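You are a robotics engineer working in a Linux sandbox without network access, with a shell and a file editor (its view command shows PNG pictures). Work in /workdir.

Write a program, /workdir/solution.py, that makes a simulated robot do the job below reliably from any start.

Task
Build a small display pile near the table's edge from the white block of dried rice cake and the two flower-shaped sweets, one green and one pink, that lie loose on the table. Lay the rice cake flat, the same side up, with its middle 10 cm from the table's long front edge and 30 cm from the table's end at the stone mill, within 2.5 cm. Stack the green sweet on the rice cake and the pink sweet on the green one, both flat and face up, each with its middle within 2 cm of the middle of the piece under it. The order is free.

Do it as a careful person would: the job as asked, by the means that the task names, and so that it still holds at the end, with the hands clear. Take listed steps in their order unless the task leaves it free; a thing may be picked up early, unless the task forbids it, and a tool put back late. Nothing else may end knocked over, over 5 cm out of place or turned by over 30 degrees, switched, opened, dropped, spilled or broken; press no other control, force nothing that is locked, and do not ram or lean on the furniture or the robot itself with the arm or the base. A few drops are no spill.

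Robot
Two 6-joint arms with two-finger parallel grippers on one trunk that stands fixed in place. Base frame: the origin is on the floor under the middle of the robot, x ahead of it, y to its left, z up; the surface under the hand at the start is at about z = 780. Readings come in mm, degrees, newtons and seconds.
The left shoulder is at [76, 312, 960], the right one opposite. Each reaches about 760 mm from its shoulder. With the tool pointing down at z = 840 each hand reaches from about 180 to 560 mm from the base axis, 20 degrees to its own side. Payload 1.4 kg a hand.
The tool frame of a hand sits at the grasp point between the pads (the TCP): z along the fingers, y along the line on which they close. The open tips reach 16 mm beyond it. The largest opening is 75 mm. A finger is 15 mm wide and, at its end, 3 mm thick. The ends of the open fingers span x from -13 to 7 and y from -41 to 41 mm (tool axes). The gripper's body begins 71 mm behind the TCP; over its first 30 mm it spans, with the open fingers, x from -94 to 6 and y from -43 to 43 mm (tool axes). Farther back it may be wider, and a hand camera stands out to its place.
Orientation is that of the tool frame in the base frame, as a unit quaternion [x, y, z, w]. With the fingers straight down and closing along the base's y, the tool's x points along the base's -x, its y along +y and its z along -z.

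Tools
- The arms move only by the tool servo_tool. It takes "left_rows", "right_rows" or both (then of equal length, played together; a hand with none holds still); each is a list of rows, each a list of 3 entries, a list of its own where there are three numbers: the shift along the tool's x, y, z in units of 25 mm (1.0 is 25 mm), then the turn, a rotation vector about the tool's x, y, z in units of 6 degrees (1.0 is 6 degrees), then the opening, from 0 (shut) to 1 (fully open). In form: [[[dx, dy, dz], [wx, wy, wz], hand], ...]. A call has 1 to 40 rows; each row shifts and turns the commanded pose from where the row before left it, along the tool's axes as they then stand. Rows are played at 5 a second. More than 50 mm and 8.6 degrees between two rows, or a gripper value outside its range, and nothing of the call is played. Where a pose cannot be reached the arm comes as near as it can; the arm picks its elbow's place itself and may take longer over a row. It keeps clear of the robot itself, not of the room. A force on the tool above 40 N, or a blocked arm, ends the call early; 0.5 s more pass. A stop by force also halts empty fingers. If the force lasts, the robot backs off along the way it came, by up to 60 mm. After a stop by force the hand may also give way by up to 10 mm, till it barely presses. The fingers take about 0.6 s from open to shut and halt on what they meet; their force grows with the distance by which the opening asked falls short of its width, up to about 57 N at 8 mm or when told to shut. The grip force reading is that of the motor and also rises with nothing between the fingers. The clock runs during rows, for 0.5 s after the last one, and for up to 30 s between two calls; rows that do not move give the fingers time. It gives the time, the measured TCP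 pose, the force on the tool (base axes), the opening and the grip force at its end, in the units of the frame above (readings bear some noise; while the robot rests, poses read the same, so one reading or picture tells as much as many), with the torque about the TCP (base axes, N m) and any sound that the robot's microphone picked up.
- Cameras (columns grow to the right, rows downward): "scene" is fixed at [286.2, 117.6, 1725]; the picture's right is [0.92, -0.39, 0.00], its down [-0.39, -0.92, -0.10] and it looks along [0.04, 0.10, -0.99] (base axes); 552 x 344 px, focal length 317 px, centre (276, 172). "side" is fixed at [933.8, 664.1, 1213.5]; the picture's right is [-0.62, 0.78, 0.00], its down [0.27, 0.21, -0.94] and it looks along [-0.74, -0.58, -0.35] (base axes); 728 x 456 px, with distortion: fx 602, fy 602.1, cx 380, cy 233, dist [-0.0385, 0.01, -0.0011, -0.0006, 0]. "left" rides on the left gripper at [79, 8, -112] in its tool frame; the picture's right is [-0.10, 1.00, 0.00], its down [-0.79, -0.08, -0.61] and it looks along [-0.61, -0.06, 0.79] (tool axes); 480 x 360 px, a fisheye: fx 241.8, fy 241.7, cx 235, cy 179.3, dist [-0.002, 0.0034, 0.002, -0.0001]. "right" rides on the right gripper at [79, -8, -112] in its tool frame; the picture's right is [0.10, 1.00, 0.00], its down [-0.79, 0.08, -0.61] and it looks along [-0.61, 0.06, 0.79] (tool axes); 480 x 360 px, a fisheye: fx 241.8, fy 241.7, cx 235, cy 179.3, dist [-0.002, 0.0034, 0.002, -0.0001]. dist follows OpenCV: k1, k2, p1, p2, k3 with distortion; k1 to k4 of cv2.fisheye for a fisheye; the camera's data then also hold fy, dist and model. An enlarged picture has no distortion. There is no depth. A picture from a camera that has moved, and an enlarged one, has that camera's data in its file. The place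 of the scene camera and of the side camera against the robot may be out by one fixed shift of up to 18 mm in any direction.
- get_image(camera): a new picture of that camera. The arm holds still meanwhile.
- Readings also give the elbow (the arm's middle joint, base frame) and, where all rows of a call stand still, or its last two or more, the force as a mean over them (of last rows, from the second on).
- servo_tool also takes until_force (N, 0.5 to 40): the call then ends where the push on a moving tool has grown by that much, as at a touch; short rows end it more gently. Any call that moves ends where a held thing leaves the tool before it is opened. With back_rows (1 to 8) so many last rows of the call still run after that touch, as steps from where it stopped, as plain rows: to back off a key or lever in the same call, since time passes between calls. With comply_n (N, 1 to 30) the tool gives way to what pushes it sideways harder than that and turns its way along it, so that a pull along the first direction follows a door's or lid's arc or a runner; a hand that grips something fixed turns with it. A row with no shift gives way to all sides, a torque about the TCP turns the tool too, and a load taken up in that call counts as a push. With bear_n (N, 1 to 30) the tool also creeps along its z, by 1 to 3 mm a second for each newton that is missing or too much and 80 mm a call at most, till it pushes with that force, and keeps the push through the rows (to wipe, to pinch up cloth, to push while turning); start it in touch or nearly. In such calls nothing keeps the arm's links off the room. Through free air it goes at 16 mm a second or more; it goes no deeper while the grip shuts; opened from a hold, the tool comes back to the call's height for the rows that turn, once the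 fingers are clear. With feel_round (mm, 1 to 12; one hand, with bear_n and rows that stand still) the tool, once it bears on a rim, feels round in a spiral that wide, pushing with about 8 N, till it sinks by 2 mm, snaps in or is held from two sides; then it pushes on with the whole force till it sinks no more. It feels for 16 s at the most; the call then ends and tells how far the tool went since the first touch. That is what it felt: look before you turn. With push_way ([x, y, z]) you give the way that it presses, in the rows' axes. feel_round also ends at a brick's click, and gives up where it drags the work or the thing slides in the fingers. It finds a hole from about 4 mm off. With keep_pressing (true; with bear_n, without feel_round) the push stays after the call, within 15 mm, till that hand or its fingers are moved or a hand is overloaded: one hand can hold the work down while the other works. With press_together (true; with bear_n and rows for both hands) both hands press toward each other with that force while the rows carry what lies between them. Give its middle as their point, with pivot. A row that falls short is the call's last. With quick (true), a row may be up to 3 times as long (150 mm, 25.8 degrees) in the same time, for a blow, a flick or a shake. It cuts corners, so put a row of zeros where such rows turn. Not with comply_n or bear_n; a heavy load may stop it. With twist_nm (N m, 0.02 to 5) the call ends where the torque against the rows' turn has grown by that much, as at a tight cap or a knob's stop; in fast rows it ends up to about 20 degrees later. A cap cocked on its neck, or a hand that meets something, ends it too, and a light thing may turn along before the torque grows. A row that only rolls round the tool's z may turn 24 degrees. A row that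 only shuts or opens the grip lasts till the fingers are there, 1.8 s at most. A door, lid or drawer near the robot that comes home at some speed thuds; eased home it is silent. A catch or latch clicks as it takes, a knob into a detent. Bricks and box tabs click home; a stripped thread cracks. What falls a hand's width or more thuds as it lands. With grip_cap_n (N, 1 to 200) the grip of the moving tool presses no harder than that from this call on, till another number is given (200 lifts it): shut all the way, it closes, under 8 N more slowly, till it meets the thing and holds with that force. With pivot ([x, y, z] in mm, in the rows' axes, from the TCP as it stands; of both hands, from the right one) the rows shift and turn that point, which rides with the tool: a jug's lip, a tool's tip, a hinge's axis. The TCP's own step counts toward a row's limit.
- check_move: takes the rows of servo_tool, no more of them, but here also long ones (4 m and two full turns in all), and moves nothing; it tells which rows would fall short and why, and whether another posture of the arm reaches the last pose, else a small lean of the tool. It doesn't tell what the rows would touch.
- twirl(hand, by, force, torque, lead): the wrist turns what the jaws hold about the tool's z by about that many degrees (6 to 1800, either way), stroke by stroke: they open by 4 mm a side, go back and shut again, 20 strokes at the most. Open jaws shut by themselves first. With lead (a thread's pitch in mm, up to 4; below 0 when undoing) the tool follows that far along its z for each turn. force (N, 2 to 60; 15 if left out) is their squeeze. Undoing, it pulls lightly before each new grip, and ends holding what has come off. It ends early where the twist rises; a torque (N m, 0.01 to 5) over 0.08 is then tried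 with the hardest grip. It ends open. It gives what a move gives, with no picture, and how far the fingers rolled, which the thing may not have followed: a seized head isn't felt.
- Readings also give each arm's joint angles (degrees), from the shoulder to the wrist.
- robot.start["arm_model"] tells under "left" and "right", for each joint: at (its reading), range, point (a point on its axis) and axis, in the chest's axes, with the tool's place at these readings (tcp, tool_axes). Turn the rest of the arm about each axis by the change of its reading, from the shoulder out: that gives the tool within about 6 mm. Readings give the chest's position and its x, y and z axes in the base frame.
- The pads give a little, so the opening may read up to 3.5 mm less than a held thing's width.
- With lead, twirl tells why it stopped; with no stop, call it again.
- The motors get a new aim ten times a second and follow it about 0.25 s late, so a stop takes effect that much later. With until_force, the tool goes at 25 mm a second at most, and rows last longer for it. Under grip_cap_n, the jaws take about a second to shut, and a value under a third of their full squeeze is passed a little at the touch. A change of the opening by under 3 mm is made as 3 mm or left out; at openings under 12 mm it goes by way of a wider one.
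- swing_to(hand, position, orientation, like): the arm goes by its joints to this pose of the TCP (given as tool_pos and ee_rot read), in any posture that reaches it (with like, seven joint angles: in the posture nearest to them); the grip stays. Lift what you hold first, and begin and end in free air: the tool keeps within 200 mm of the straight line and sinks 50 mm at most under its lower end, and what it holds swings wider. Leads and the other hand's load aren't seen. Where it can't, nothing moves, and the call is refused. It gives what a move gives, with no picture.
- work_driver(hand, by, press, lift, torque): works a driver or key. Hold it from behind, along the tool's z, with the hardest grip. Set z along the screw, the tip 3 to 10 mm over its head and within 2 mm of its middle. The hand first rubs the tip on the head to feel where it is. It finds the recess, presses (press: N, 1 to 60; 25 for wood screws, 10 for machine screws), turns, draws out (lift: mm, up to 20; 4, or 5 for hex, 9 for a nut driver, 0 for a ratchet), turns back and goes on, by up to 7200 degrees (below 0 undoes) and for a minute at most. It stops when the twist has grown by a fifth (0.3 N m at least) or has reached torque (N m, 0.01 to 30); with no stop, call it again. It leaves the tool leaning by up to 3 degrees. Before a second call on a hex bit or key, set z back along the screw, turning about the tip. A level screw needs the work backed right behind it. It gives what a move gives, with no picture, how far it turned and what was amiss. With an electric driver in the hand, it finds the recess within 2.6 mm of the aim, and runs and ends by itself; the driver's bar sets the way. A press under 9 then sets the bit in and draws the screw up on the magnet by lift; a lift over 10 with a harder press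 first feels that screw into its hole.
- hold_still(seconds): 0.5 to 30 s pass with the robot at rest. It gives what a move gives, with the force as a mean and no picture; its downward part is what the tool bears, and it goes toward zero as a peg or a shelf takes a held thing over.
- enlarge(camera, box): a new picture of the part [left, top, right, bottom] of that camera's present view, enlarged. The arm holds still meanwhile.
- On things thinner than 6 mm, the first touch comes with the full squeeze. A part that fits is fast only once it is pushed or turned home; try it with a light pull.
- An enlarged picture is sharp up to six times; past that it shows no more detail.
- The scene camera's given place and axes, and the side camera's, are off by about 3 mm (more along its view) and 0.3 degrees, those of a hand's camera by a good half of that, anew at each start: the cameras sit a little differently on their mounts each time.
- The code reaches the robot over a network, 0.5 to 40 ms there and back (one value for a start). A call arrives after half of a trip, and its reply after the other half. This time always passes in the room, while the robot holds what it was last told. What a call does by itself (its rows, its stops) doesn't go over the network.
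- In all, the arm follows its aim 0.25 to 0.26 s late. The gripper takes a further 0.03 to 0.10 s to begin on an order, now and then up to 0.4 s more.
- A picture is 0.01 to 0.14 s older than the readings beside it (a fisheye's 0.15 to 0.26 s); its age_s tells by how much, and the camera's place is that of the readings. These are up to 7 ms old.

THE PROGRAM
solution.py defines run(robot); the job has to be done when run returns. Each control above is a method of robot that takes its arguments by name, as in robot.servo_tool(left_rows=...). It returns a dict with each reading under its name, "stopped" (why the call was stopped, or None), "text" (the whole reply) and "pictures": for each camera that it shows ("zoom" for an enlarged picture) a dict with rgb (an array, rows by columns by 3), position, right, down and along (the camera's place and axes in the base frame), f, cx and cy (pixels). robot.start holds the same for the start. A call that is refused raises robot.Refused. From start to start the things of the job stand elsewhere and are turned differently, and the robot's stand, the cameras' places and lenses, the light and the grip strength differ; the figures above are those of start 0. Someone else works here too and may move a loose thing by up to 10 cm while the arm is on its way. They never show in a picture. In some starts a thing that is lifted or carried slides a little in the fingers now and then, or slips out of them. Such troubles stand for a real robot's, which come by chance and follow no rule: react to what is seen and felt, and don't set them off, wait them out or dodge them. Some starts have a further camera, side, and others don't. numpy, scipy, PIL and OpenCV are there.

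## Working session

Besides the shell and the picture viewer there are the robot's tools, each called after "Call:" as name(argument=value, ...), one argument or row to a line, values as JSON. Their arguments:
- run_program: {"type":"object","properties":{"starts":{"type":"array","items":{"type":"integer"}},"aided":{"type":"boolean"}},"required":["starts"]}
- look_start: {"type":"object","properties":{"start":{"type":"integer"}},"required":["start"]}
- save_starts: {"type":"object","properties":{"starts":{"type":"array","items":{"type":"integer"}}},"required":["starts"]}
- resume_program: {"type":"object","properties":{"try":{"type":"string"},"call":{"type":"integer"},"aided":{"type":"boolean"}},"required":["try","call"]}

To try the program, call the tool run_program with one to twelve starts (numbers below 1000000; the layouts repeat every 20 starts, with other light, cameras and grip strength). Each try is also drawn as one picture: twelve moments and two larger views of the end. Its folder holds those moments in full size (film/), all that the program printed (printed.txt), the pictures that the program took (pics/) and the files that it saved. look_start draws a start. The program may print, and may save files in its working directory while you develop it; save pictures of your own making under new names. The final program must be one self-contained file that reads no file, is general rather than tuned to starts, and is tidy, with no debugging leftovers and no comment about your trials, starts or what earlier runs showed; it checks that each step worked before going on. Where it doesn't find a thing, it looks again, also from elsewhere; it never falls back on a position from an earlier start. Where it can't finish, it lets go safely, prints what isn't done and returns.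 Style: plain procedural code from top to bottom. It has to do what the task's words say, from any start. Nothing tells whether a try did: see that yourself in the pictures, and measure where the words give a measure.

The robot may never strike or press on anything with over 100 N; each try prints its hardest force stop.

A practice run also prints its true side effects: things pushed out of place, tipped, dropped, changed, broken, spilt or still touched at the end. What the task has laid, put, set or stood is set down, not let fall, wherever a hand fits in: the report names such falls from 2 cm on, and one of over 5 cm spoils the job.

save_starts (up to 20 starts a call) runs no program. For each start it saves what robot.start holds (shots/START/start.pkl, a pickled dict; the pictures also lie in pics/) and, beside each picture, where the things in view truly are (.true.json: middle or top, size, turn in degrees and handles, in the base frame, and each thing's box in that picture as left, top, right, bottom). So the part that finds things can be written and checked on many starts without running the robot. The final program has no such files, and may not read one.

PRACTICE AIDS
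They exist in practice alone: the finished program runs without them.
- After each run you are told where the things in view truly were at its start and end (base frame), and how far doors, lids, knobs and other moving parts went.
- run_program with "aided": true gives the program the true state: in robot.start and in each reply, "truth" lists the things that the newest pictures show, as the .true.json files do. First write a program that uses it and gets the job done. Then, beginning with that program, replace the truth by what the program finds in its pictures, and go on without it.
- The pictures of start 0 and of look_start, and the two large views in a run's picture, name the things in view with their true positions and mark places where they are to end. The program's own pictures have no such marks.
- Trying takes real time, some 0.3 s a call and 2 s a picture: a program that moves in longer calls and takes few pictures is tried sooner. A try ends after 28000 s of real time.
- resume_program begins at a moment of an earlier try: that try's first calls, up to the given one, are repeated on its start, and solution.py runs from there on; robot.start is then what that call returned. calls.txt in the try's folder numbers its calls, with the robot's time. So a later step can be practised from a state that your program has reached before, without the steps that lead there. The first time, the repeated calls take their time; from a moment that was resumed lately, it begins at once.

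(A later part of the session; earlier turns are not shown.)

View /workdir/pics/a.png

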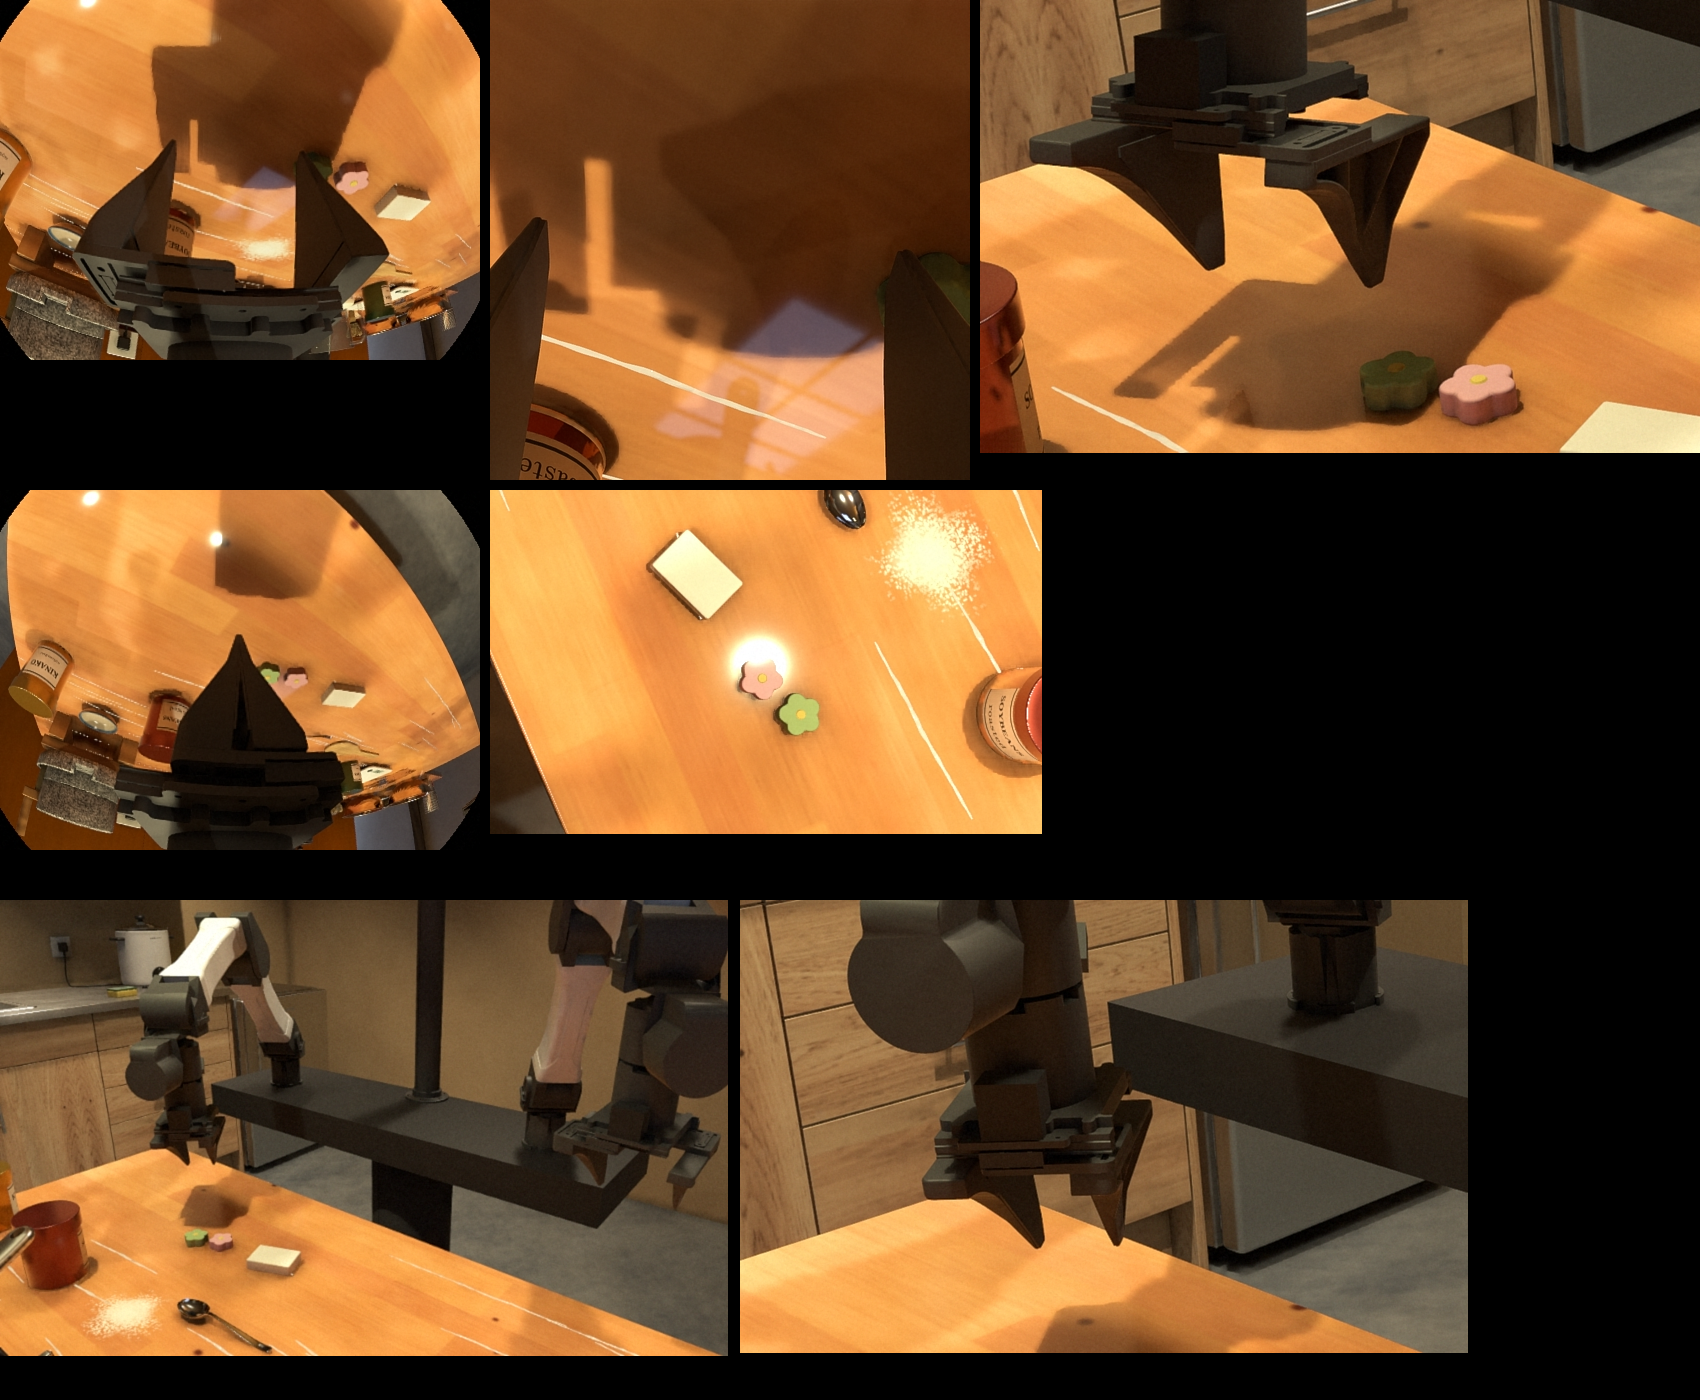

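```bash
cd /workdir; mkdir -p dev; cat > dev/tc.py <<'E'
import pickle,json,numpy as np,cv2
from scipy.spatial.transform import Rotation as Rot
from scipy.optimize import least_squares
def camR(p): 
    M=np.array([p['right'],p['down'],p['along']],float).T
    u,s,v=np.linalg.svd(M); return u@v
def proj(p,X,R=None,t=None):
    R=camR(p) if R is None else R; t=np.array(p['position']) if t is None else t
    c=(X-t)@R
    if p.get('model')=='fisheye':
        r=np.hypot(c[:,0],c[:,1]); th=np.arctan2(r,c[:,2]); k=p['dist']
        td=th*(1+k[0]*th**2+k[1]*th**4+k[2]*th**6+k[3]*th**8)
        a=c[:,:2]*(td/r)[:,None]
    else:
        a=c[:,:2]/c[:,2:]
        if 'dist' in p:
            k=p['dist'];r2=(a**2).sum(1);x,y=a.T
            g=1+k[0]*r2+k[1]*r2**2
            a=np.c_[x*g+2*k[2]*x*y+k[3]*(r2+2*x*x),y*g+k[2]*(r2+2*y*y)+2*k[3]*x*y]
    return a*[p['f'],p.get('fy',p['f'])]+[p['cx'],p['cy']]
def verts(t):
    s=np.array(t['size'])/2
    if 'sweet' in t['name']:
        a=np.linspace(0,2*np.pi,40); V=np.vstack([np.c_[16*np.cos(a),16*np.sin(a),0*a+z] for z in(-6,6)])
    elif 'tin' in t['name']:
        a=np.linspace(0,2*np.pi,40); V=np.vstack([np.c_[s[0]*np.cos(a),s[0]*np.sin(a),0*a+z] for z in(-s[2],s[2])])
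    else: V=np.array([[i,j,k] for i in(-1,1) for j in (-1,1) for k in(-1,1)])*s
    return Rot.from_euler('z',t['yaw'],degrees=True).apply(V)+t['centre']
def box(p,t,R=None,tt=None):
    u=proj(p,verts(t),R,tt); return np.r_[u.min(0),u.max(0)]
if __name__=='__main__':
  for i in range(20):
    s=pickle.load(open(f'shots/{i}/start.pkl','rb'))
    for cam in('scene','right','left'):
        p=s['pictures'][cam]
        T=[t for t in json.load(open(f'shots/{i}/pics/000_{cam}.true.json'))['things'] if 'box' in t and any(k in t['name'] for k in('sweet','cake','lid'))]
        if i<2: print(cam,[(t['name'][:8],(np.array(t['box'])-box(p,t)).round(1).tolist()) for t in T])
        if len(T)<3: continue
        R0=camR(p);t0=np.array(p['position'])
        def f(x):
            R=Rot.from_rotvec(np.radians(x[:3])).as_matrix()@R0
            r=np.concatenate([np.array(t['box'])-box(p,t,R,t0+x[3:]) for t in T]).reshape(-1,4)
            return np.r_[((r[:,:2]+r[:,2:])/2).ravel(),x[:3]/(0.5 if cam=='scene' else 6),x[3:]/20]
        o=least_squares(f,np.zeros(6))
        print(i,cam,len(T),o.x.round(1),np.abs(o.fun[:-6]).max().round(1))
E
python3 dev/tc.py
```

```text
scene [('dried ri', [-0.9, -3.1, -1.8, -3.2]), ('pressed ', [-1.2, -2.6, -1.5, -3.0]), ('pressed ', [-1.2, -2.2, -2.1, -2.2]), ('tin lid', [-0.9, -2.9, -1.1, -3.2]), ('tin lid', [-1.7, -4.1, -1.5, -4.1]), ('tin lid', [-0.9, -2.2, -0.5, -3.3])]
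0 scene 6 [-0.1 -0.  -0.1  2.2 -7.7 -6.8] 0.6
right [('dried ri', [11.6, 13.6, 0.9, 6.1]), ('pressed ', [-0.1, 9.0, -0.3, 9.2]), ('tin lid', [-6.4, 13.0, -2.5, 16.9])]
0 right 3 [  0.9   1.9   4.5  33.8 -18.9 -27.7] 1.1
left [('dried ri', [10.2, -0.5, 10.3, 0.9]), ('pressed ', [8.7, -1.6, 9.2, -0.8]), ('pressed ', [9.0, -1.6, 8.9, -0.3]), ('tin lid', [5.7, -2.7, 8.1, 2.1]), ('tin lid', [6.3, -4.1, 8.6, -0.1])]
0 left 5 [-2.5  1.7 -0.5  4.3 -6.7 -2.3] 0.4
scene [('dried ri', [3.3, -7.5, 1.6, -8.7]), ('pressed ', [1.5, -7.3, 0.7, -7.5]), ('pressed ', [1.5, -7.6, 1.7, -7.9]), ('tin lid', [4.8, 19.8, 0.2, -8.4]), ('tin lid', [30.3, -7.1, 3.4, -8.5])]
1 scene 5 [ -0.5  -0.    0.5 -27.5  17.2  50.8] 3.2
right [('dried ri', [0.2, -6.0, 7.5, 4.9]), ('pressed ', [1.3, -0.6, 1.1, -2.3]), ('pressed ', [2.2, -0.8, 4.8, 1.8]), ('tin lid', [11.3, -2.8, -3.4, -4.9]), ('tin lid', [-3.1, 1.1, -0.4, 3.5])]
1 right 5 [-0.7 -0.   0.9  2.8 -6.9  7.1] 1.8
left [('dried ri', [-12.8, 0.0, -12.0, 2.3]), ('pressed ', [-11.5, 5.7, -10.7, 6.2]), ('tin lid', [-0.4, 6.7, -1.1, 9.7]), ('tin lid', [-0.8, 13.0, 3.1, 16.4])]
1 left 4 [ 4.   0.2 -2.7  5.5  1.7  6.4] 1.2
2 scene 3 [ 0.1  0.  -0.2 -3.7  6.3 -2.9] 0.5
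2 right 4 [  1.2  -1.7  -2.6 -11.    9.5  -6.6] 2.2
3 scene 4 [-0.  -0.1 -0.1  4.5 -4.   3.4] 0.2
4 scene 5 [ 0.   0.   0.1  0.4 -3.5  1.7] 0.6
4 right 4 [  4.6 -10.2   5.  -31.1 -35.3 -49.3] 6.6
4 left 4 [  3.7   1.5   3.3   5.7 -23.4   8.3] 0.7
5 scene 5 [ -2.5   0.1   0.5 -15.9  35.1  33.8] 9.2
5 right 5 [-5.4 -0.3 -5.3 -9.7 22.8 -8.8] 3.6
5 left 6 [ 0.3  4.  -1.5 21.1  5.7  9.2] 6.1
6 scene 5 [ -0.1   0.    0.   -8.7 -10.9  -0.4] 0.8
6 right 4 [  0.6   4.3  -1.9  11.  -17.4  35.1] 7.6
6 left 4 [ 1.8  1.5 -5.   4.3 12.4  1.7] 0.5
7 scene 5 [-0.7  2.  -0.4 59.1  1.5 29.5] 9.1
7 right 3 [ 0.1  1.  -0.7 -0.9 -1.7 -0.6] 0.0
7 left 5 [-1.1 -0.5  3.7 -2.3 -4.6  6.6] 0.7
8 scene 4 [  0.3   0.1   0.   14.8 -11.7 -14.1] 1.3
8 right 4 [ -1.1   2.2   2.6   8.8 -13.5   2.7] 2.2
8 left 6 [-1.4 -3.4 -1.   5.2  1.7 -1.9] 5.4
9 scene 3 [ -0.1   0.   -0.1   3.1 -10.5   3.7] 0.4
9 right 3 [  1.1  -1.7   3.7   3.4  -2.6 -17.3] 0.4
9 left 3 [-0.9 -1.3 -0.3 -7.4  2.6 -9.1] 0.3
10 scene 3 [ 0.   0.   0.  -3.9  4.7  0.5] 0.4
10 right 5 [-3.5  1.9  2.4  7.7 -0.1  5.7] 1.3
10 left 6 [-1.1  4.1 -0.  20.9  8.1  8.1] 1.8
11 scene 3 [  0.1   0.2  -0.2 -15.    5.3   2.6] 0.5
11 right 5 [ 1.   1.7 -0.3 10.6 -8.8  5.1] 1.7
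11 left 6 [ 1.8  0.8 -4.  16.3  9.1  9.2] 9.0
12 scene 5 [  0.    0.1  -0.2   5.7 -12.6  -0.7] 3.7
12 right 4 [-0.2  0.6  1.   6.2 -7.   3.1] 0.4
12 left 5 [ 1.5  2.8 -0.2  4.3  2.   6.5] 2.0
13 scene 6 [ 0.1 -0.1 -0.2 10.1  6.2 -4.8] 0.4
13 right 6 [  0.   -2.5  -2.  -13.3   3.4   7.5] 7.0
13 left 6 [ 0.9 -0.5  0.6  4.3 -3.   1.9] 0.5
14 scene 5 [-0.  -0.   0.4  8.6 -1.9 -1.7] 0.5
14 right 4 [-4.6 -2.1 -1.6 -6.7 37.6 16.3] 2.3
14 left 4 [  1.6  -1.   -4.  -12.5  11.8 -13.2] 3.9
15 scene 5 [ 0.1 -0.1  0.   5.1  9.   2.1] 0.4
15 right 5 [ -1.2   8.6   2.   40.9 -18.1  21.2] 2.7
15 left 6 [ 1.   4.  -1.8 21.4  8.2  9.4] 7.9
16 scene 3 [ 0.1 -0.   0.6  2.4  7.2  5.3] 1.6
16 right 5 [ -2.    2.4   4.3  23.4 -12.  -10. ] 2.3
16 left 4 [ 1.9  3.3 -1.   8.6  0.3  5.8] 0.7
17 scene 4 [ 0.  -0.1 -0.1  7.7 -3.6 -5.4] 1.0
17 right 6 [ -0.1   0.8   2.7  20.9 -15.3   2. ] 6.3
17 left 6 [ 0.2  3.  -4.6 30.   5.9 17.1] 4.8
18 scene 3 [ -0.   -0.2   0.1   8.   -2.6 -14.1] 0.9
18 right 3 [  3.9  -3.5  -1.5  -5.7   1.8 -12.5] 0.5
18 left 3 [-1.  -0.9  1.6  5.5 -4.2  3.1] 0.2
19 scene 3 [ 0.1 -0.1  0.2  3.5 10.   8.2] 0.3
19 right 5 [-3.4  2.2 -0.4  5.7 -5.7 15.6] 2.0
19 left 5 [-1.   0.3  2.   5.  -0.   1.2] 0.4
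```

```bash
cd /workdir; cat > solution.py <<'E'
import numpy as np, pickle
from scipy.spatial.transform import Rotation as Rot
PINCH=np.array([-2.,0,10])
def pose(r,h): return np.array(r[h+'_tool_pos'],float), Rot.from_quat(r[h+'_ee_rot']).as_matrix()
DOWN=np.diag([-1.,1,-1])
def ori(yaw,tilt): return Rot.from_euler('z',yaw,degrees=True).as_matrix()@Rot.from_euler('y',-tilt,degrees=True).as_matrix()@DOWN
def px(p,X):
    c=np.array([p['right'],p['down'],p['along']])@(X-p['position'])
    if p.get('model')=='fisheye':
        r=np.hypot(*c[:2]); return c[:2]/r*np.arctan2(r,c[2])*p['f']+[p['cx'],p['cy']]
    return c[:2]/c[2]*p['f']+[p['cx'],p['cy']]
def run(robot):
    log=[]
    st={'r':robot.start}
    def go(h,p,R,g=1.0,step=35,hold=1,**k):
        p0,R0=pose(st['r'],h); p=np.array(p,float)
        rv=Rot.from_matrix(R0.T@R).as_rotvec()
        n=int(max(1,np.ceil(np.linalg.norm(p-p0)/step),np.ceil(np.degrees(np.linalg.norm(rv))/7)))
        rows=[];Rc=R0
        for i in range(n):
            rows.append([list(Rc.T@(p-p0)/n/25),list(np.degrees(rv)/n/6),g]); Rc=Rc@Rot.from_rotvec(rv/n).as_matrix()
        rows+=[[[0,0,0],[0,0,0],g]]*hold
        r=robot.servo_tool(**{h+'_rows':rows},**k); st['r']=r
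        q,Q=pose(r,h)
        print(h,'t',r['time'],'cmd',p.round(1),'err',(q-p).round(1),np.degrees(Rot.from_matrix(Q@R.T).as_rotvec()).round(1),'F',r[h+'_wrist_force'],r[h+'_joint angles'],r['stopped'])
        return r
    def snap(cam,tag,box=None):
        r=robot.get_image(camera=cam) if box is None else robot.enlarge(camera=cam,box=[int(b) for b in box])
        log.append(dict(cam=cam,tag=tag,zoom=box is not None,pic=r['pictures'][cam if box is None else 'zoom'],truth=r['truth'],read={k:v for k,v in st['r'].items() if k not in('pictures','text','arm_model')},keys=list(r)))
        return log[-1]
    def around(pic,X,half):
        u=px(pic,X);H,W=pic['rgb'].shape[:2]
        u=np.clip(u,half,[W-half,H-half]); return [*(u-half),*(u+half)]
    S={'left':1,'right':-1}
    def park(h): 
        p,R=pose(st['r'],h)
        if p[2]<900: go(h,[p[0],p[1],930],R)
        go(h,[280,S[h]*520,1000],ori(S[h]*45,0))
    park('right');park('left')
    s=snap('scene','survey')
    def pcs(tr): return [t for t in tr if 'cake' in t['name'] or 'sweet' in t['name']]
    P=pcs(robot.start['truth'])
    strip=[t for t in robot.start['truth'] if 'strip' in t['name']][0]['top']
    goal=np.array([strip[0]-40,strip[1]-450,780.])
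    for i,t in enumerate(P): snap('scene',f'piece{i}',around(s['pic'],np.array(t['centre']),32))
    go('right',goal+[-10,-130,230],ori(0,-5)); snap('right','end')
    go('right',goal+[30,-130,200],ori(-20,0)); snap('right','end')
    go('right',goal+[-30,-100,280],ori(0,-10)); snap('right','end')
    last='right'
    for i,t in enumerate(P):
        c=np.array(t['centre'])
        h='left' if c[1]>20 else 'right'
        if h!=last: park(last)
        last=h
        d=c[:2]-[60,S[h]*300]; az=np.degrees(np.arctan2(d[1],d[0])); rr=np.hypot(*d)
        per=180 if 'cake' in t['name'] else 36
        yaw=az+(t['yaw']-az+per/2)%per-per/2
        tilt=15 if rr<520 else 25
        if rr<350: tilt=8
        R=ori(yaw,tilt)
        for hh in (130,70,35):
            go(h,c+[0,0,hh]-R@PINCH,R)
            if hh==130: continue
            s=snap(h,f'hover{i}_{hh}')
            now=pcs(s['truth'])
            now=[n for n in now if n['name']==t['name']]
            cc=min((np.array(n['centre']) for n in now),key=lambda x:np.linalg.norm(x-c)) if now else c
            snap(h,f'hover{i}_{hh}',around(s['pic'],cc,80))
        go(h,c+[0,0,120]-R@PINCH,R)
    park(last)
    snap('scene','final')
    pickle.dump(log,open('log.pkl','wb'))
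E
```

```text
(no output)
```

Call:
run_program(
  starts=[0,1,2,3,5,8,10,11,12,15,17,19],
  aided=true,
)

```text
start 0: the program ran to its end; ended at 47 s after 42 calls; force stops 0; side effects: none; picture: runs/003_start0/film.png
truly, at the start (base frame, mm): dried rice cake middle [491.0, 127.0, 787.0], turned 112.0 degrees; table front strip top [460.0, 380.0, 780.0], turned -90.0 degrees; pressed sugar sweet middle [529.0, -61.0, 786.0], turned 80.0 degrees; pressed sugar sweet middle [505.0, 36.0, 786.0], turned 40.0 degrees; wooden paddle middle [625.0, 382.0, 784.0], turned -86.0 degrees; tin lid middle [680.0, -70.0, 859.0], turned -98.0 degrees; tin lid middle [705.0, 460.0, 859.0], turned -98.0 degrees; soybean tin middle [680.0, -70.0, 822.0], turned -98.0 degrees; matcha tin middle [705.0, 460.0, 822.0], turned -98.0 degrees; tin lid middle [680.0, -280.0, 859.0], turned -98.0 degrees; soybean flour tin middle [680.0, -280.0, 822.0], turned -98.0 degrees
truly, at the end (base frame, mm): dried rice cake middle [491.0, 127.0, 787.0], turned 112.0 degrees; table front strip top [460.0, 380.0, 780.0], turned -90.0 degrees; pressed sugar sweet middle [529.0, -61.0, 786.0], turned 80.0 degrees; pressed sugar sweet middle [505.0, 36.0, 786.0], turned 40.0 degrees; wooden paddle middle [625.0, 382.0, 784.0], turned -86.0 degrees; tin lid middle [705.0, 460.0, 859.0], turned -98.0 degrees
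truly, parts that move: kitchen scale tare button slides from 0 (shut) to 2 (open) mm: -0 at the start, -0 to -0 on the way, -0 at the end; kitchen timer dial turns from 0 (shut) to 355 (open) degrees: 0 at the start, 0 to 0 on the way, 0 at the end; induction plate heat dial turns from 210 (shut) to 0 (open) degrees: 210 at the start, 210 to 210 on the way, 210 at the end
-0.7 -11.3 -18.9] F [-0.7, 0.1, -0.9] [9.2, 35.9, 0.0, 56.5, 86.0, 89.6, 28.1] None
right t 12.0 cmd [ 280. -520. 1000.] err [-10.2   0.7   6. ] [-0.4  1.8 -0.2] F [-3.2, 3.4, -2.7] [-45.4, 18.1, 0.0, 77.8, 85.1, 91.5, -0.2] None
left t 16.1 cmd [489.3 131.2 926.1] err [4.8 4.7 8. ] [ 0.3 -1.2  1.1] F [-5.1, 2.9, -2.3] [20.9, 41.3, 0.0, 57.9, 69.2, 80.0, -45.1] None
left t 17.2 cmd [489.3 131.2 866.1] err [ 1.4 -1.7  4.4] [-0.  -0.7 -0.1] F [-1.0, 1.3, 1.2] [21.6, 42.3, 0.0, 70.7, 55.9, 79.4, -45.5] None
left t 18.4 cmd [489.3 131.2 831.1] err [-0.5 -0.8 -0.3] [ 0.1  0.1 -0.2] F [3.0, -0.9, 1.5] [21.5, 44.8, 0.0, 75.5, 49.5, 79.1, -45.7] None
left t 19.7 cmd [489.3 131.2 916.1] err [ -3.9   1.9 -15. ] [ 0.4  1.8 -0.2] F [0.2, -0.6, -2.4] [21.3, 42.8, 0.0, 62.7, 66.1, 78.9, -45.9] None
left t 23.9 cmd [ 280.  520. 1000.] err [ 1.2 -1.5  3.2] [-0.3 -1.3 -0.6] F [-2.5, -3.2, -2.1] [-45.2, 18.1, 0.0, 78.2, 83.0, 88.8, -0.8] None
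right t 27.8 cmd [524.7 -65.2 924.2] err [ 3.3 -1.7  4.9] [ 0.4 -0.4 -0.4] F [-8.2, -2.5, -2.0] [25.3, 46.2, 0.0, 52.3, 57.1, 82.2, -16.6] None
right t 28.9 cmd [524.7 -65.2 864.2] err [-0.7  0.2 -2. ] [-0.1  0.3  0.3] F [2.1, 0.9, 1.7] [25.8, 47.0, 0.0, 66.0, 43.4, 82.2, -16.9] None
right t 29.8 cmd [524.7 -65.2 829.2] err [0.5 1.  4.7] [ 0.1 -0.   0.2] F [6.3, 2.1, 0.6] [25.8, 48.6, 0.0, 69.8, 37.6, 82.3, -16.8] None
right t 31.2 cmd [524.7 -65.2 914.2] err [ -3.4   0.1 -18.6] [-0.6  1.3  0.3] F [-0.1, -0.5, -2.2] [25.9, 47.0, 0.0, 58.2, 52.5, 82.3, -16.8] None
right t 32.1 cmd [521.3 -65.1 930. ] err [0.7 0.  5.6] [ 0.4 -0.7  0. ] F [0.1, -0.3, -1.3] [25.9, 46.5, 0.0, 50.0, 60.2, 82.2, -16.8] None
right t 35.8 cmd [ 280. -520. 1000.] err [-3.5  3.6  3.5] [-0.  -0.4 -0. ] F [-3.2, 2.9, -3.2] [-45.1, 17.3, 0.0, 79.1, 83.3, 89.7, -0.1] None
left t 39.7 cmd [501.2  38.4 925.1] err [13.6 -4.6  1.4] [-2.3 -2.8  0.8] F [-2.0, 1.7, -0.6] [30.1, 65.0, 0.0, 16.1, 80.3, 89.1, -0.9] None
left t 40.8 cmd [501.2  38.4 865.1] err [-16.6  10.4 -17.2] [3.1 5.3 0.2] F [15.1, -7.7, -0.8] [30.6, 59.5, 0.0, 44.7, 66.9, 89.7, -1.2] None
left t 41.8 cmd [501.2  38.4 830.1] err [ 2.8 -0.8 10.5] [-0.7 -1.2  0.1] F [7.8, -4.3, -0.6] [30.6, 56.0, 0.0, 53.2, 54.3, 89.8, -1.2] None
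left t 43.1 cmd [501.2  38.4 915.1] err [ 1.1  0.4 10.1] [-0.8 -1.7 -0.3] F [-10.4, 6.7, -3.5] [30.6, 57.9, 0.0, 30.3, 75.0, 89.7, -1.6] None
left t 47.0 cmd [ 280.  520. 1000.] err [ 3.  -1.3  3.5] [ 0.5  0.2 -0.3] F [-5.2, -5.0, -3.9] [-44.2, 18.9, 0.0, 77.1, 83.8, 90.6, 0.5] None

start 1: the program ran to its end; ended at 41 s after 40 calls; force stops 0; side effects: none; picture: runs/003_start1/film.png
truly, at the start (base frame, mm): dried rice cake middle [337.0, 60.0, 787.0], turned 106.0 degrees; table front strip top [410.0, 280.0, 780.0], turned -90.0 degrees; pressed sugar sweet middle [474.0, -27.0, 786.0], turned -83.0 degrees; pressed sugar sweet middle [343.0, -20.0, 786.0], turned -137.0 degrees; tin lid middle [630.0, -170.0, 859.0], turned -98.0 degrees; soybean tin middle [630.0, -170.0, 822.0], turned -98.0 degrees; teaspoon middle [565.0, 80.0, 787.0], turned -84.0 degrees; wooden paddle middle [575.0, 282.0, 784.0], turned -86.0 degrees; tin lid middle [630.0, -380.0, 859.0], turned -98.0 degrees; soybean flour tin middle [630.0, -380.0, 822.0], turned -98.0 degrees; kitchen timer dial middle [660.0, 190.0, 828.0], turned to 0.0 degrees (shut 0.0, open 355.0); kitchen timer middle [660.0, 190.0, 797.0], turned -90.0 degrees; tin lid middle [655.0, 360.0, 859.0], turned -98.0 degrees; matcha tin middle [655.0, 360.0, 822.0], turned -98.0 degrees
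truly, at the end (base frame, mm): dried rice cake middle [337.0, 60.0, 787.0], turned 106.0 degrees; table front strip top [410.0, 280.0, 780.0], turned -90.0 degrees; pressed sugar sweet middle [474.0, -27.0, 786.0], turned -83.0 degrees; pressed sugar sweet middle [343.0, -20.0, 786.0], turned -137.0 degrees; tin lid middle [630.0, -380.0, 859.0], turned -98.0 degrees; soybean flour tin middle [630.0, -380.0, 822.0], turned -98.0 degrees; tin lid middle [655.0, 360.0, 859.0], turned -98.0 degrees; matcha tin middle [655.0, 360.0, 822.0], turned -98.0 degrees; wooden paddle middle [575.0, 282.0, 784.0], turned -86.0 degrees
truly, parts that move: kitchen timer dial turns from 0 (shut) to 355 (open) degrees: 0 at the start, 0 to 0 on the way, 0 at the end; kitchen scale tare button slides from 0 (shut) to 2 (open) mm: -0 at the start, -0 to -0 on the way, -0 at the end; induction plate heat dial turns from 210 (shut) to 0 (open) degrees: 210 at the start, 210 to 210 on the way, 210 at the end
2.9 -33.5  -2.9] [-0.  -1.1 -6.2] F [-4.0, 0.7, -2.4] [-6.6, 17.4, 0.0, 79.1, 87.4, 90.0, -0.4] None
right t 9.2 cmd [ 400. -300.  980.] err [-1.8 -2.9  0.6] [ 0.1  0.3 -0. ] F [-3.0, -0.2, -1.3] [-2.7, 24.5, 0.0, 74.5, 81.2, 90.0, 17.3] None
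right t 10.1 cmd [ 340. -270. 1060.] err [ 42.5 -22.9 -61.4] [ -1.4  -6.6 -14.3] F [-2.6, -1.5, -2.6] [-0.7, 24.4, 0.0, 71.2, 87.7, 89.7, 13.7] None
right t 12.4 cmd [ 280. -520. 1000.] err [0.4 3.4 3. ] [-0.3 -0.1  0.2] F [-1.6, 2.7, -1.3] [-44.5, 17.9, 0.0, 78.5, 83.2, 90.1, 0.3] None
left t 16.7 cmd [335.8  64.3 926.1] err [-3.2  4.7  3.4] [-0.1 -0.   0.2] F [-3.9, 2.3, -0.5] [40.1, 15.7, 0.0, 97.3, 54.4, 81.7, -32.7] None
left t 17.8 cmd [335.8  64.3 866.1] err [ 4.2 -4.7  4.1] [-0.7 -0.6  0.1] F [0.7, 0.6, 0.4] [40.6, 20.9, 0.0, 104.4, 41.2, 81.7, -32.5] None
left t 18.9 cmd [335.8  64.3 831.1] err [-2.8  1.3 -4.7] [ 0.3  0.5 -0.3] F [-4.9, 3.6, 1.9] [40.6, 24.5, 0.0, 110.2, 33.4, 81.6, -32.8] None
left t 20.3 cmd [335.8  64.3 916.1] err [-1.5  1.  -6.1] [ 0.8  0.9 -0.4] F [0.0, 0.5, -1.9] [40.5, 18.4, 0.0, 98.1, 52.1, 81.8, -33.0] None
left t 24.6 cmd [ 280.  520. 1000.] err [-0.8 -2.4  0.1] [-0.8 -1.2 -0.2] F [-4.5, -3.6, -2.0] [-45.4, 17.9, 0.0, 79.2, 82.6, 88.7, -0.6] None
right t 28.5 cmd [469.9 -28.9 925.1] err [-1.6 -1.7  8.6] [ 0.8 -0.4 -0.3] F [2.4, 1.1, 1.2] [33.3, 48.5, 0.0, 45.7, 70.2, 91.8, 8.4] None
right t 29.6 cmd [469.9 -28.9 865.1] err [3.3 2.2 3.1] [ 0.4 -0.2 -0.3] F [0.5, 0.6, 1.9] [33.4, 50.1, 0.0, 57.8, 56.9, 92.0, 8.4] None
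right t 30.7 cmd [469.9 -28.9 830.1] err [-0.9 -0.6 -2.5] [-0.3 -0.3  0.4] F [0.4, -1.3, 1.3] [33.6, 50.7, 0.0, 65.8, 48.5, 92.5, 7.9] None
right t 32.1 cmd [469.9 -28.9 915.1] err [ 0.3 -1.5 -7. ] [-0.7  0.6  0.3] F [1.1, 1.4, 0.4] [33.4, 50.6, 0.0, 47.6, 67.8, 92.4, 7.8] None
right t 33.6 cmd [339.7 -23.1 925.1] err [ 0.  -1.6 -3.2] [-0.4  0.7 -0.3] F [4.2, 3.8, 0.9] [44.5, 23.8, 0.0, 88.1, 53.9, 90.4, 1.8] None
right t 34.7 cmd [339.7 -23.1 865.1] err [ 0.6  2.2 10.2] [ 1.2 -1.1 -0.1] F [0.1, -0.1, 1.7] [44.9, 24.7, 0.0, 98.0, 40.7, 90.5, 1.9] None
right t 35.8 cmd [339.7 -23.1 830.1] err [-0.8  1.2  0.2] [-0.3  0.1  0.1] F [-0.6, 0.8, 1.4] [44.9, 29.7, 0.0, 101.3, 34.2, 90.6, 1.8] None
right t 37.2 cmd [339.7 -23.1 915.1] err [ -1.8  -2.3 -11.4] [-1.1  1.   0.1] F [2.5, 3.2, -0.2] [44.7, 24.8, 0.0, 90.8, 50.9, 90.5, 1.5] None
right t 40.9 cmd [ 280. -520. 1000.] err [ 1.5  3.2 -0.4] [ 0.5 -1.1  0.8] F [-3.0, 3.6, -2.2] [-44.9, 18.0, 0.0, 79.1, 82.5, 88.8, -0.7] None

start 2: the program ran to its end; ended at 44 s after 41 calls; force stops 0; side effects: none; picture: runs/003_start2/film.png
truly, at the start (base frame, mm): dried rice cake middle [336.0, 22.0, 787.0], turned 90.0 degrees; table front strip top [460.0, 330.0, 780.0], turned -90.0 degrees; pressed sugar sweet middle [555.0, -95.0, 786.0], turned -13.0 degrees; pressed sugar sweet middle [437.0, -12.0, 786.0], turned 162.0 degrees; teaspoon middle [615.0, 130.0, 787.0], turned -84.0 degrees; tin lid middle [680.0, -120.0, 859.0], turned -98.0 degrees; wooden paddle middle [625.0, 332.0, 784.0], turned -86.0 degrees; soybean tin middle [680.0, -120.0, 822.0], turned -98.0 degrees; kitchen timer dial middle [710.0, 240.0, 828.0], turned to 0.0 degrees (shut 0.0, open 355.0); tin lid middle [680.0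, -330.0, 859.0], turned -98.0 degrees
truly, at the end (base frame, mm): dried rice cake middle [336.0, 22.0, 787.0], turned 90.0 degrees; table front strip top [460.0, 330.0, 780.0], turned -90.0 degrees; pressed sugar sweet middle [555.0, -95.0, 786.0], turned -13.0 degrees; pressed sugar sweet middle [437.0, -12.0, 786.0], turned 162.0 degrees
truly, parts that move: kitchen timer dial turns from 0 (shut) to 355 (open) degrees: 0 at the start, 0 to 0 on the way, 0 at the end; kitchen scale tare button slides from 0 (shut) to 2 (open) mm: -0 at the start, -0 to -0 on the way, -0 at the end; induction plate heat dial turns from 210 (shut) to 0 (open) degrees: 210 at the start, 210 to 210 on the way, 210 at the end
.6 -1.2] [ 0.1 -0.4  0.3] F [-6.4, -0.7, -2.2] [4.7, 37.7, 0.0, 54.6, 87.4, 89.9, 24.4] None
right t 10.3 cmd [ 390. -220. 1060.] err [ 57.3 -29.4 -81.2] [ -1.6 -10.2 -19.7] F [-5.7, -0.8, -2.4] [4.7, 37.7, 0.0, 54.6, 87.4, 89.9, 24.4] None
right t 13.1 cmd [ 280. -520. 1000.] err [0.2 0.3 4. ] [-0.4  0.  -0.5] F [-2.2, 3.1, -1.3] [-44.9, 18.5, 0.0, 77.4, 83.8, 90.3, 0.6] None
left t 17.9 cmd [336.   26.5 926.1] err [-0.7  2.4  2.1] [-0.2 -0.4  0.4] F [-3.9, 4.0, -1.6] [44.5, 22.3, 0.0, 88.6, 58.0, 79.5, -44.1] None
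left t 19.0 cmd [336.   26.5 866.1] err [ 2.4 -2.9  4. ] [-0.4 -0.3  0.3] F [-3.5, 2.7, 0.8] [44.7, 26.4, 0.0, 96.3, 46.0, 79.4, -44.1] None
left t 20.2 cmd [336.   26.5 831.1] err [0.  0.1 0.2] [-0.1 -0.1 -0.5] F [0.6, -0.3, 1.6] [44.6, 29.3, 0.0, 101.4, 38.6, 79.2, -44.8] None
left t 21.6 cmd [336.   26.5 916.1] err [ -1.5   2.7 -12. ] [ 1.2  1.4 -0.2] F [0.6, 1.3, -1.6] [44.5, 25.2, 0.0, 89.9, 56.2, 79.2, -44.8] None
left t 26.4 cmd [ 280.  520. 1000.] err [-1.7 -3.   0.2] [-0.5 -1.1 -0.4] F [-2.0, -1.6, -1.2] [-45.4, 17.6, 0.0, 79.5, 82.5, 88.8, -0.8] None
right t 30.1 cmd [549.4 -97.4 924.2] err [-6.1  3.2  2.1] [0.8 0.  0.1] F [-12.7, -4.5, -2.9] [22.8, 46.5, 0.0, 52.6, 55.7, 89.3, 0.1] None
right t 31.3 cmd [549.4 -97.4 864.2] err [3.1 1.7 3.5] [ 0.  -0.2 -0.1] F [0.8, 1.4, 1.6] [22.5, 49.3, 0.0, 60.9, 44.6, 89.9, -0.4] None
right t 32.5 cmd [549.4 -97.4 829.2] err [1.1 0.5 0.9] [-0.1 -0.  -0.1] F [-3.5, 0.3, 1.2] [22.5, 50.7, 0.0, 67.0, 37.3, 89.9, -0.5] None
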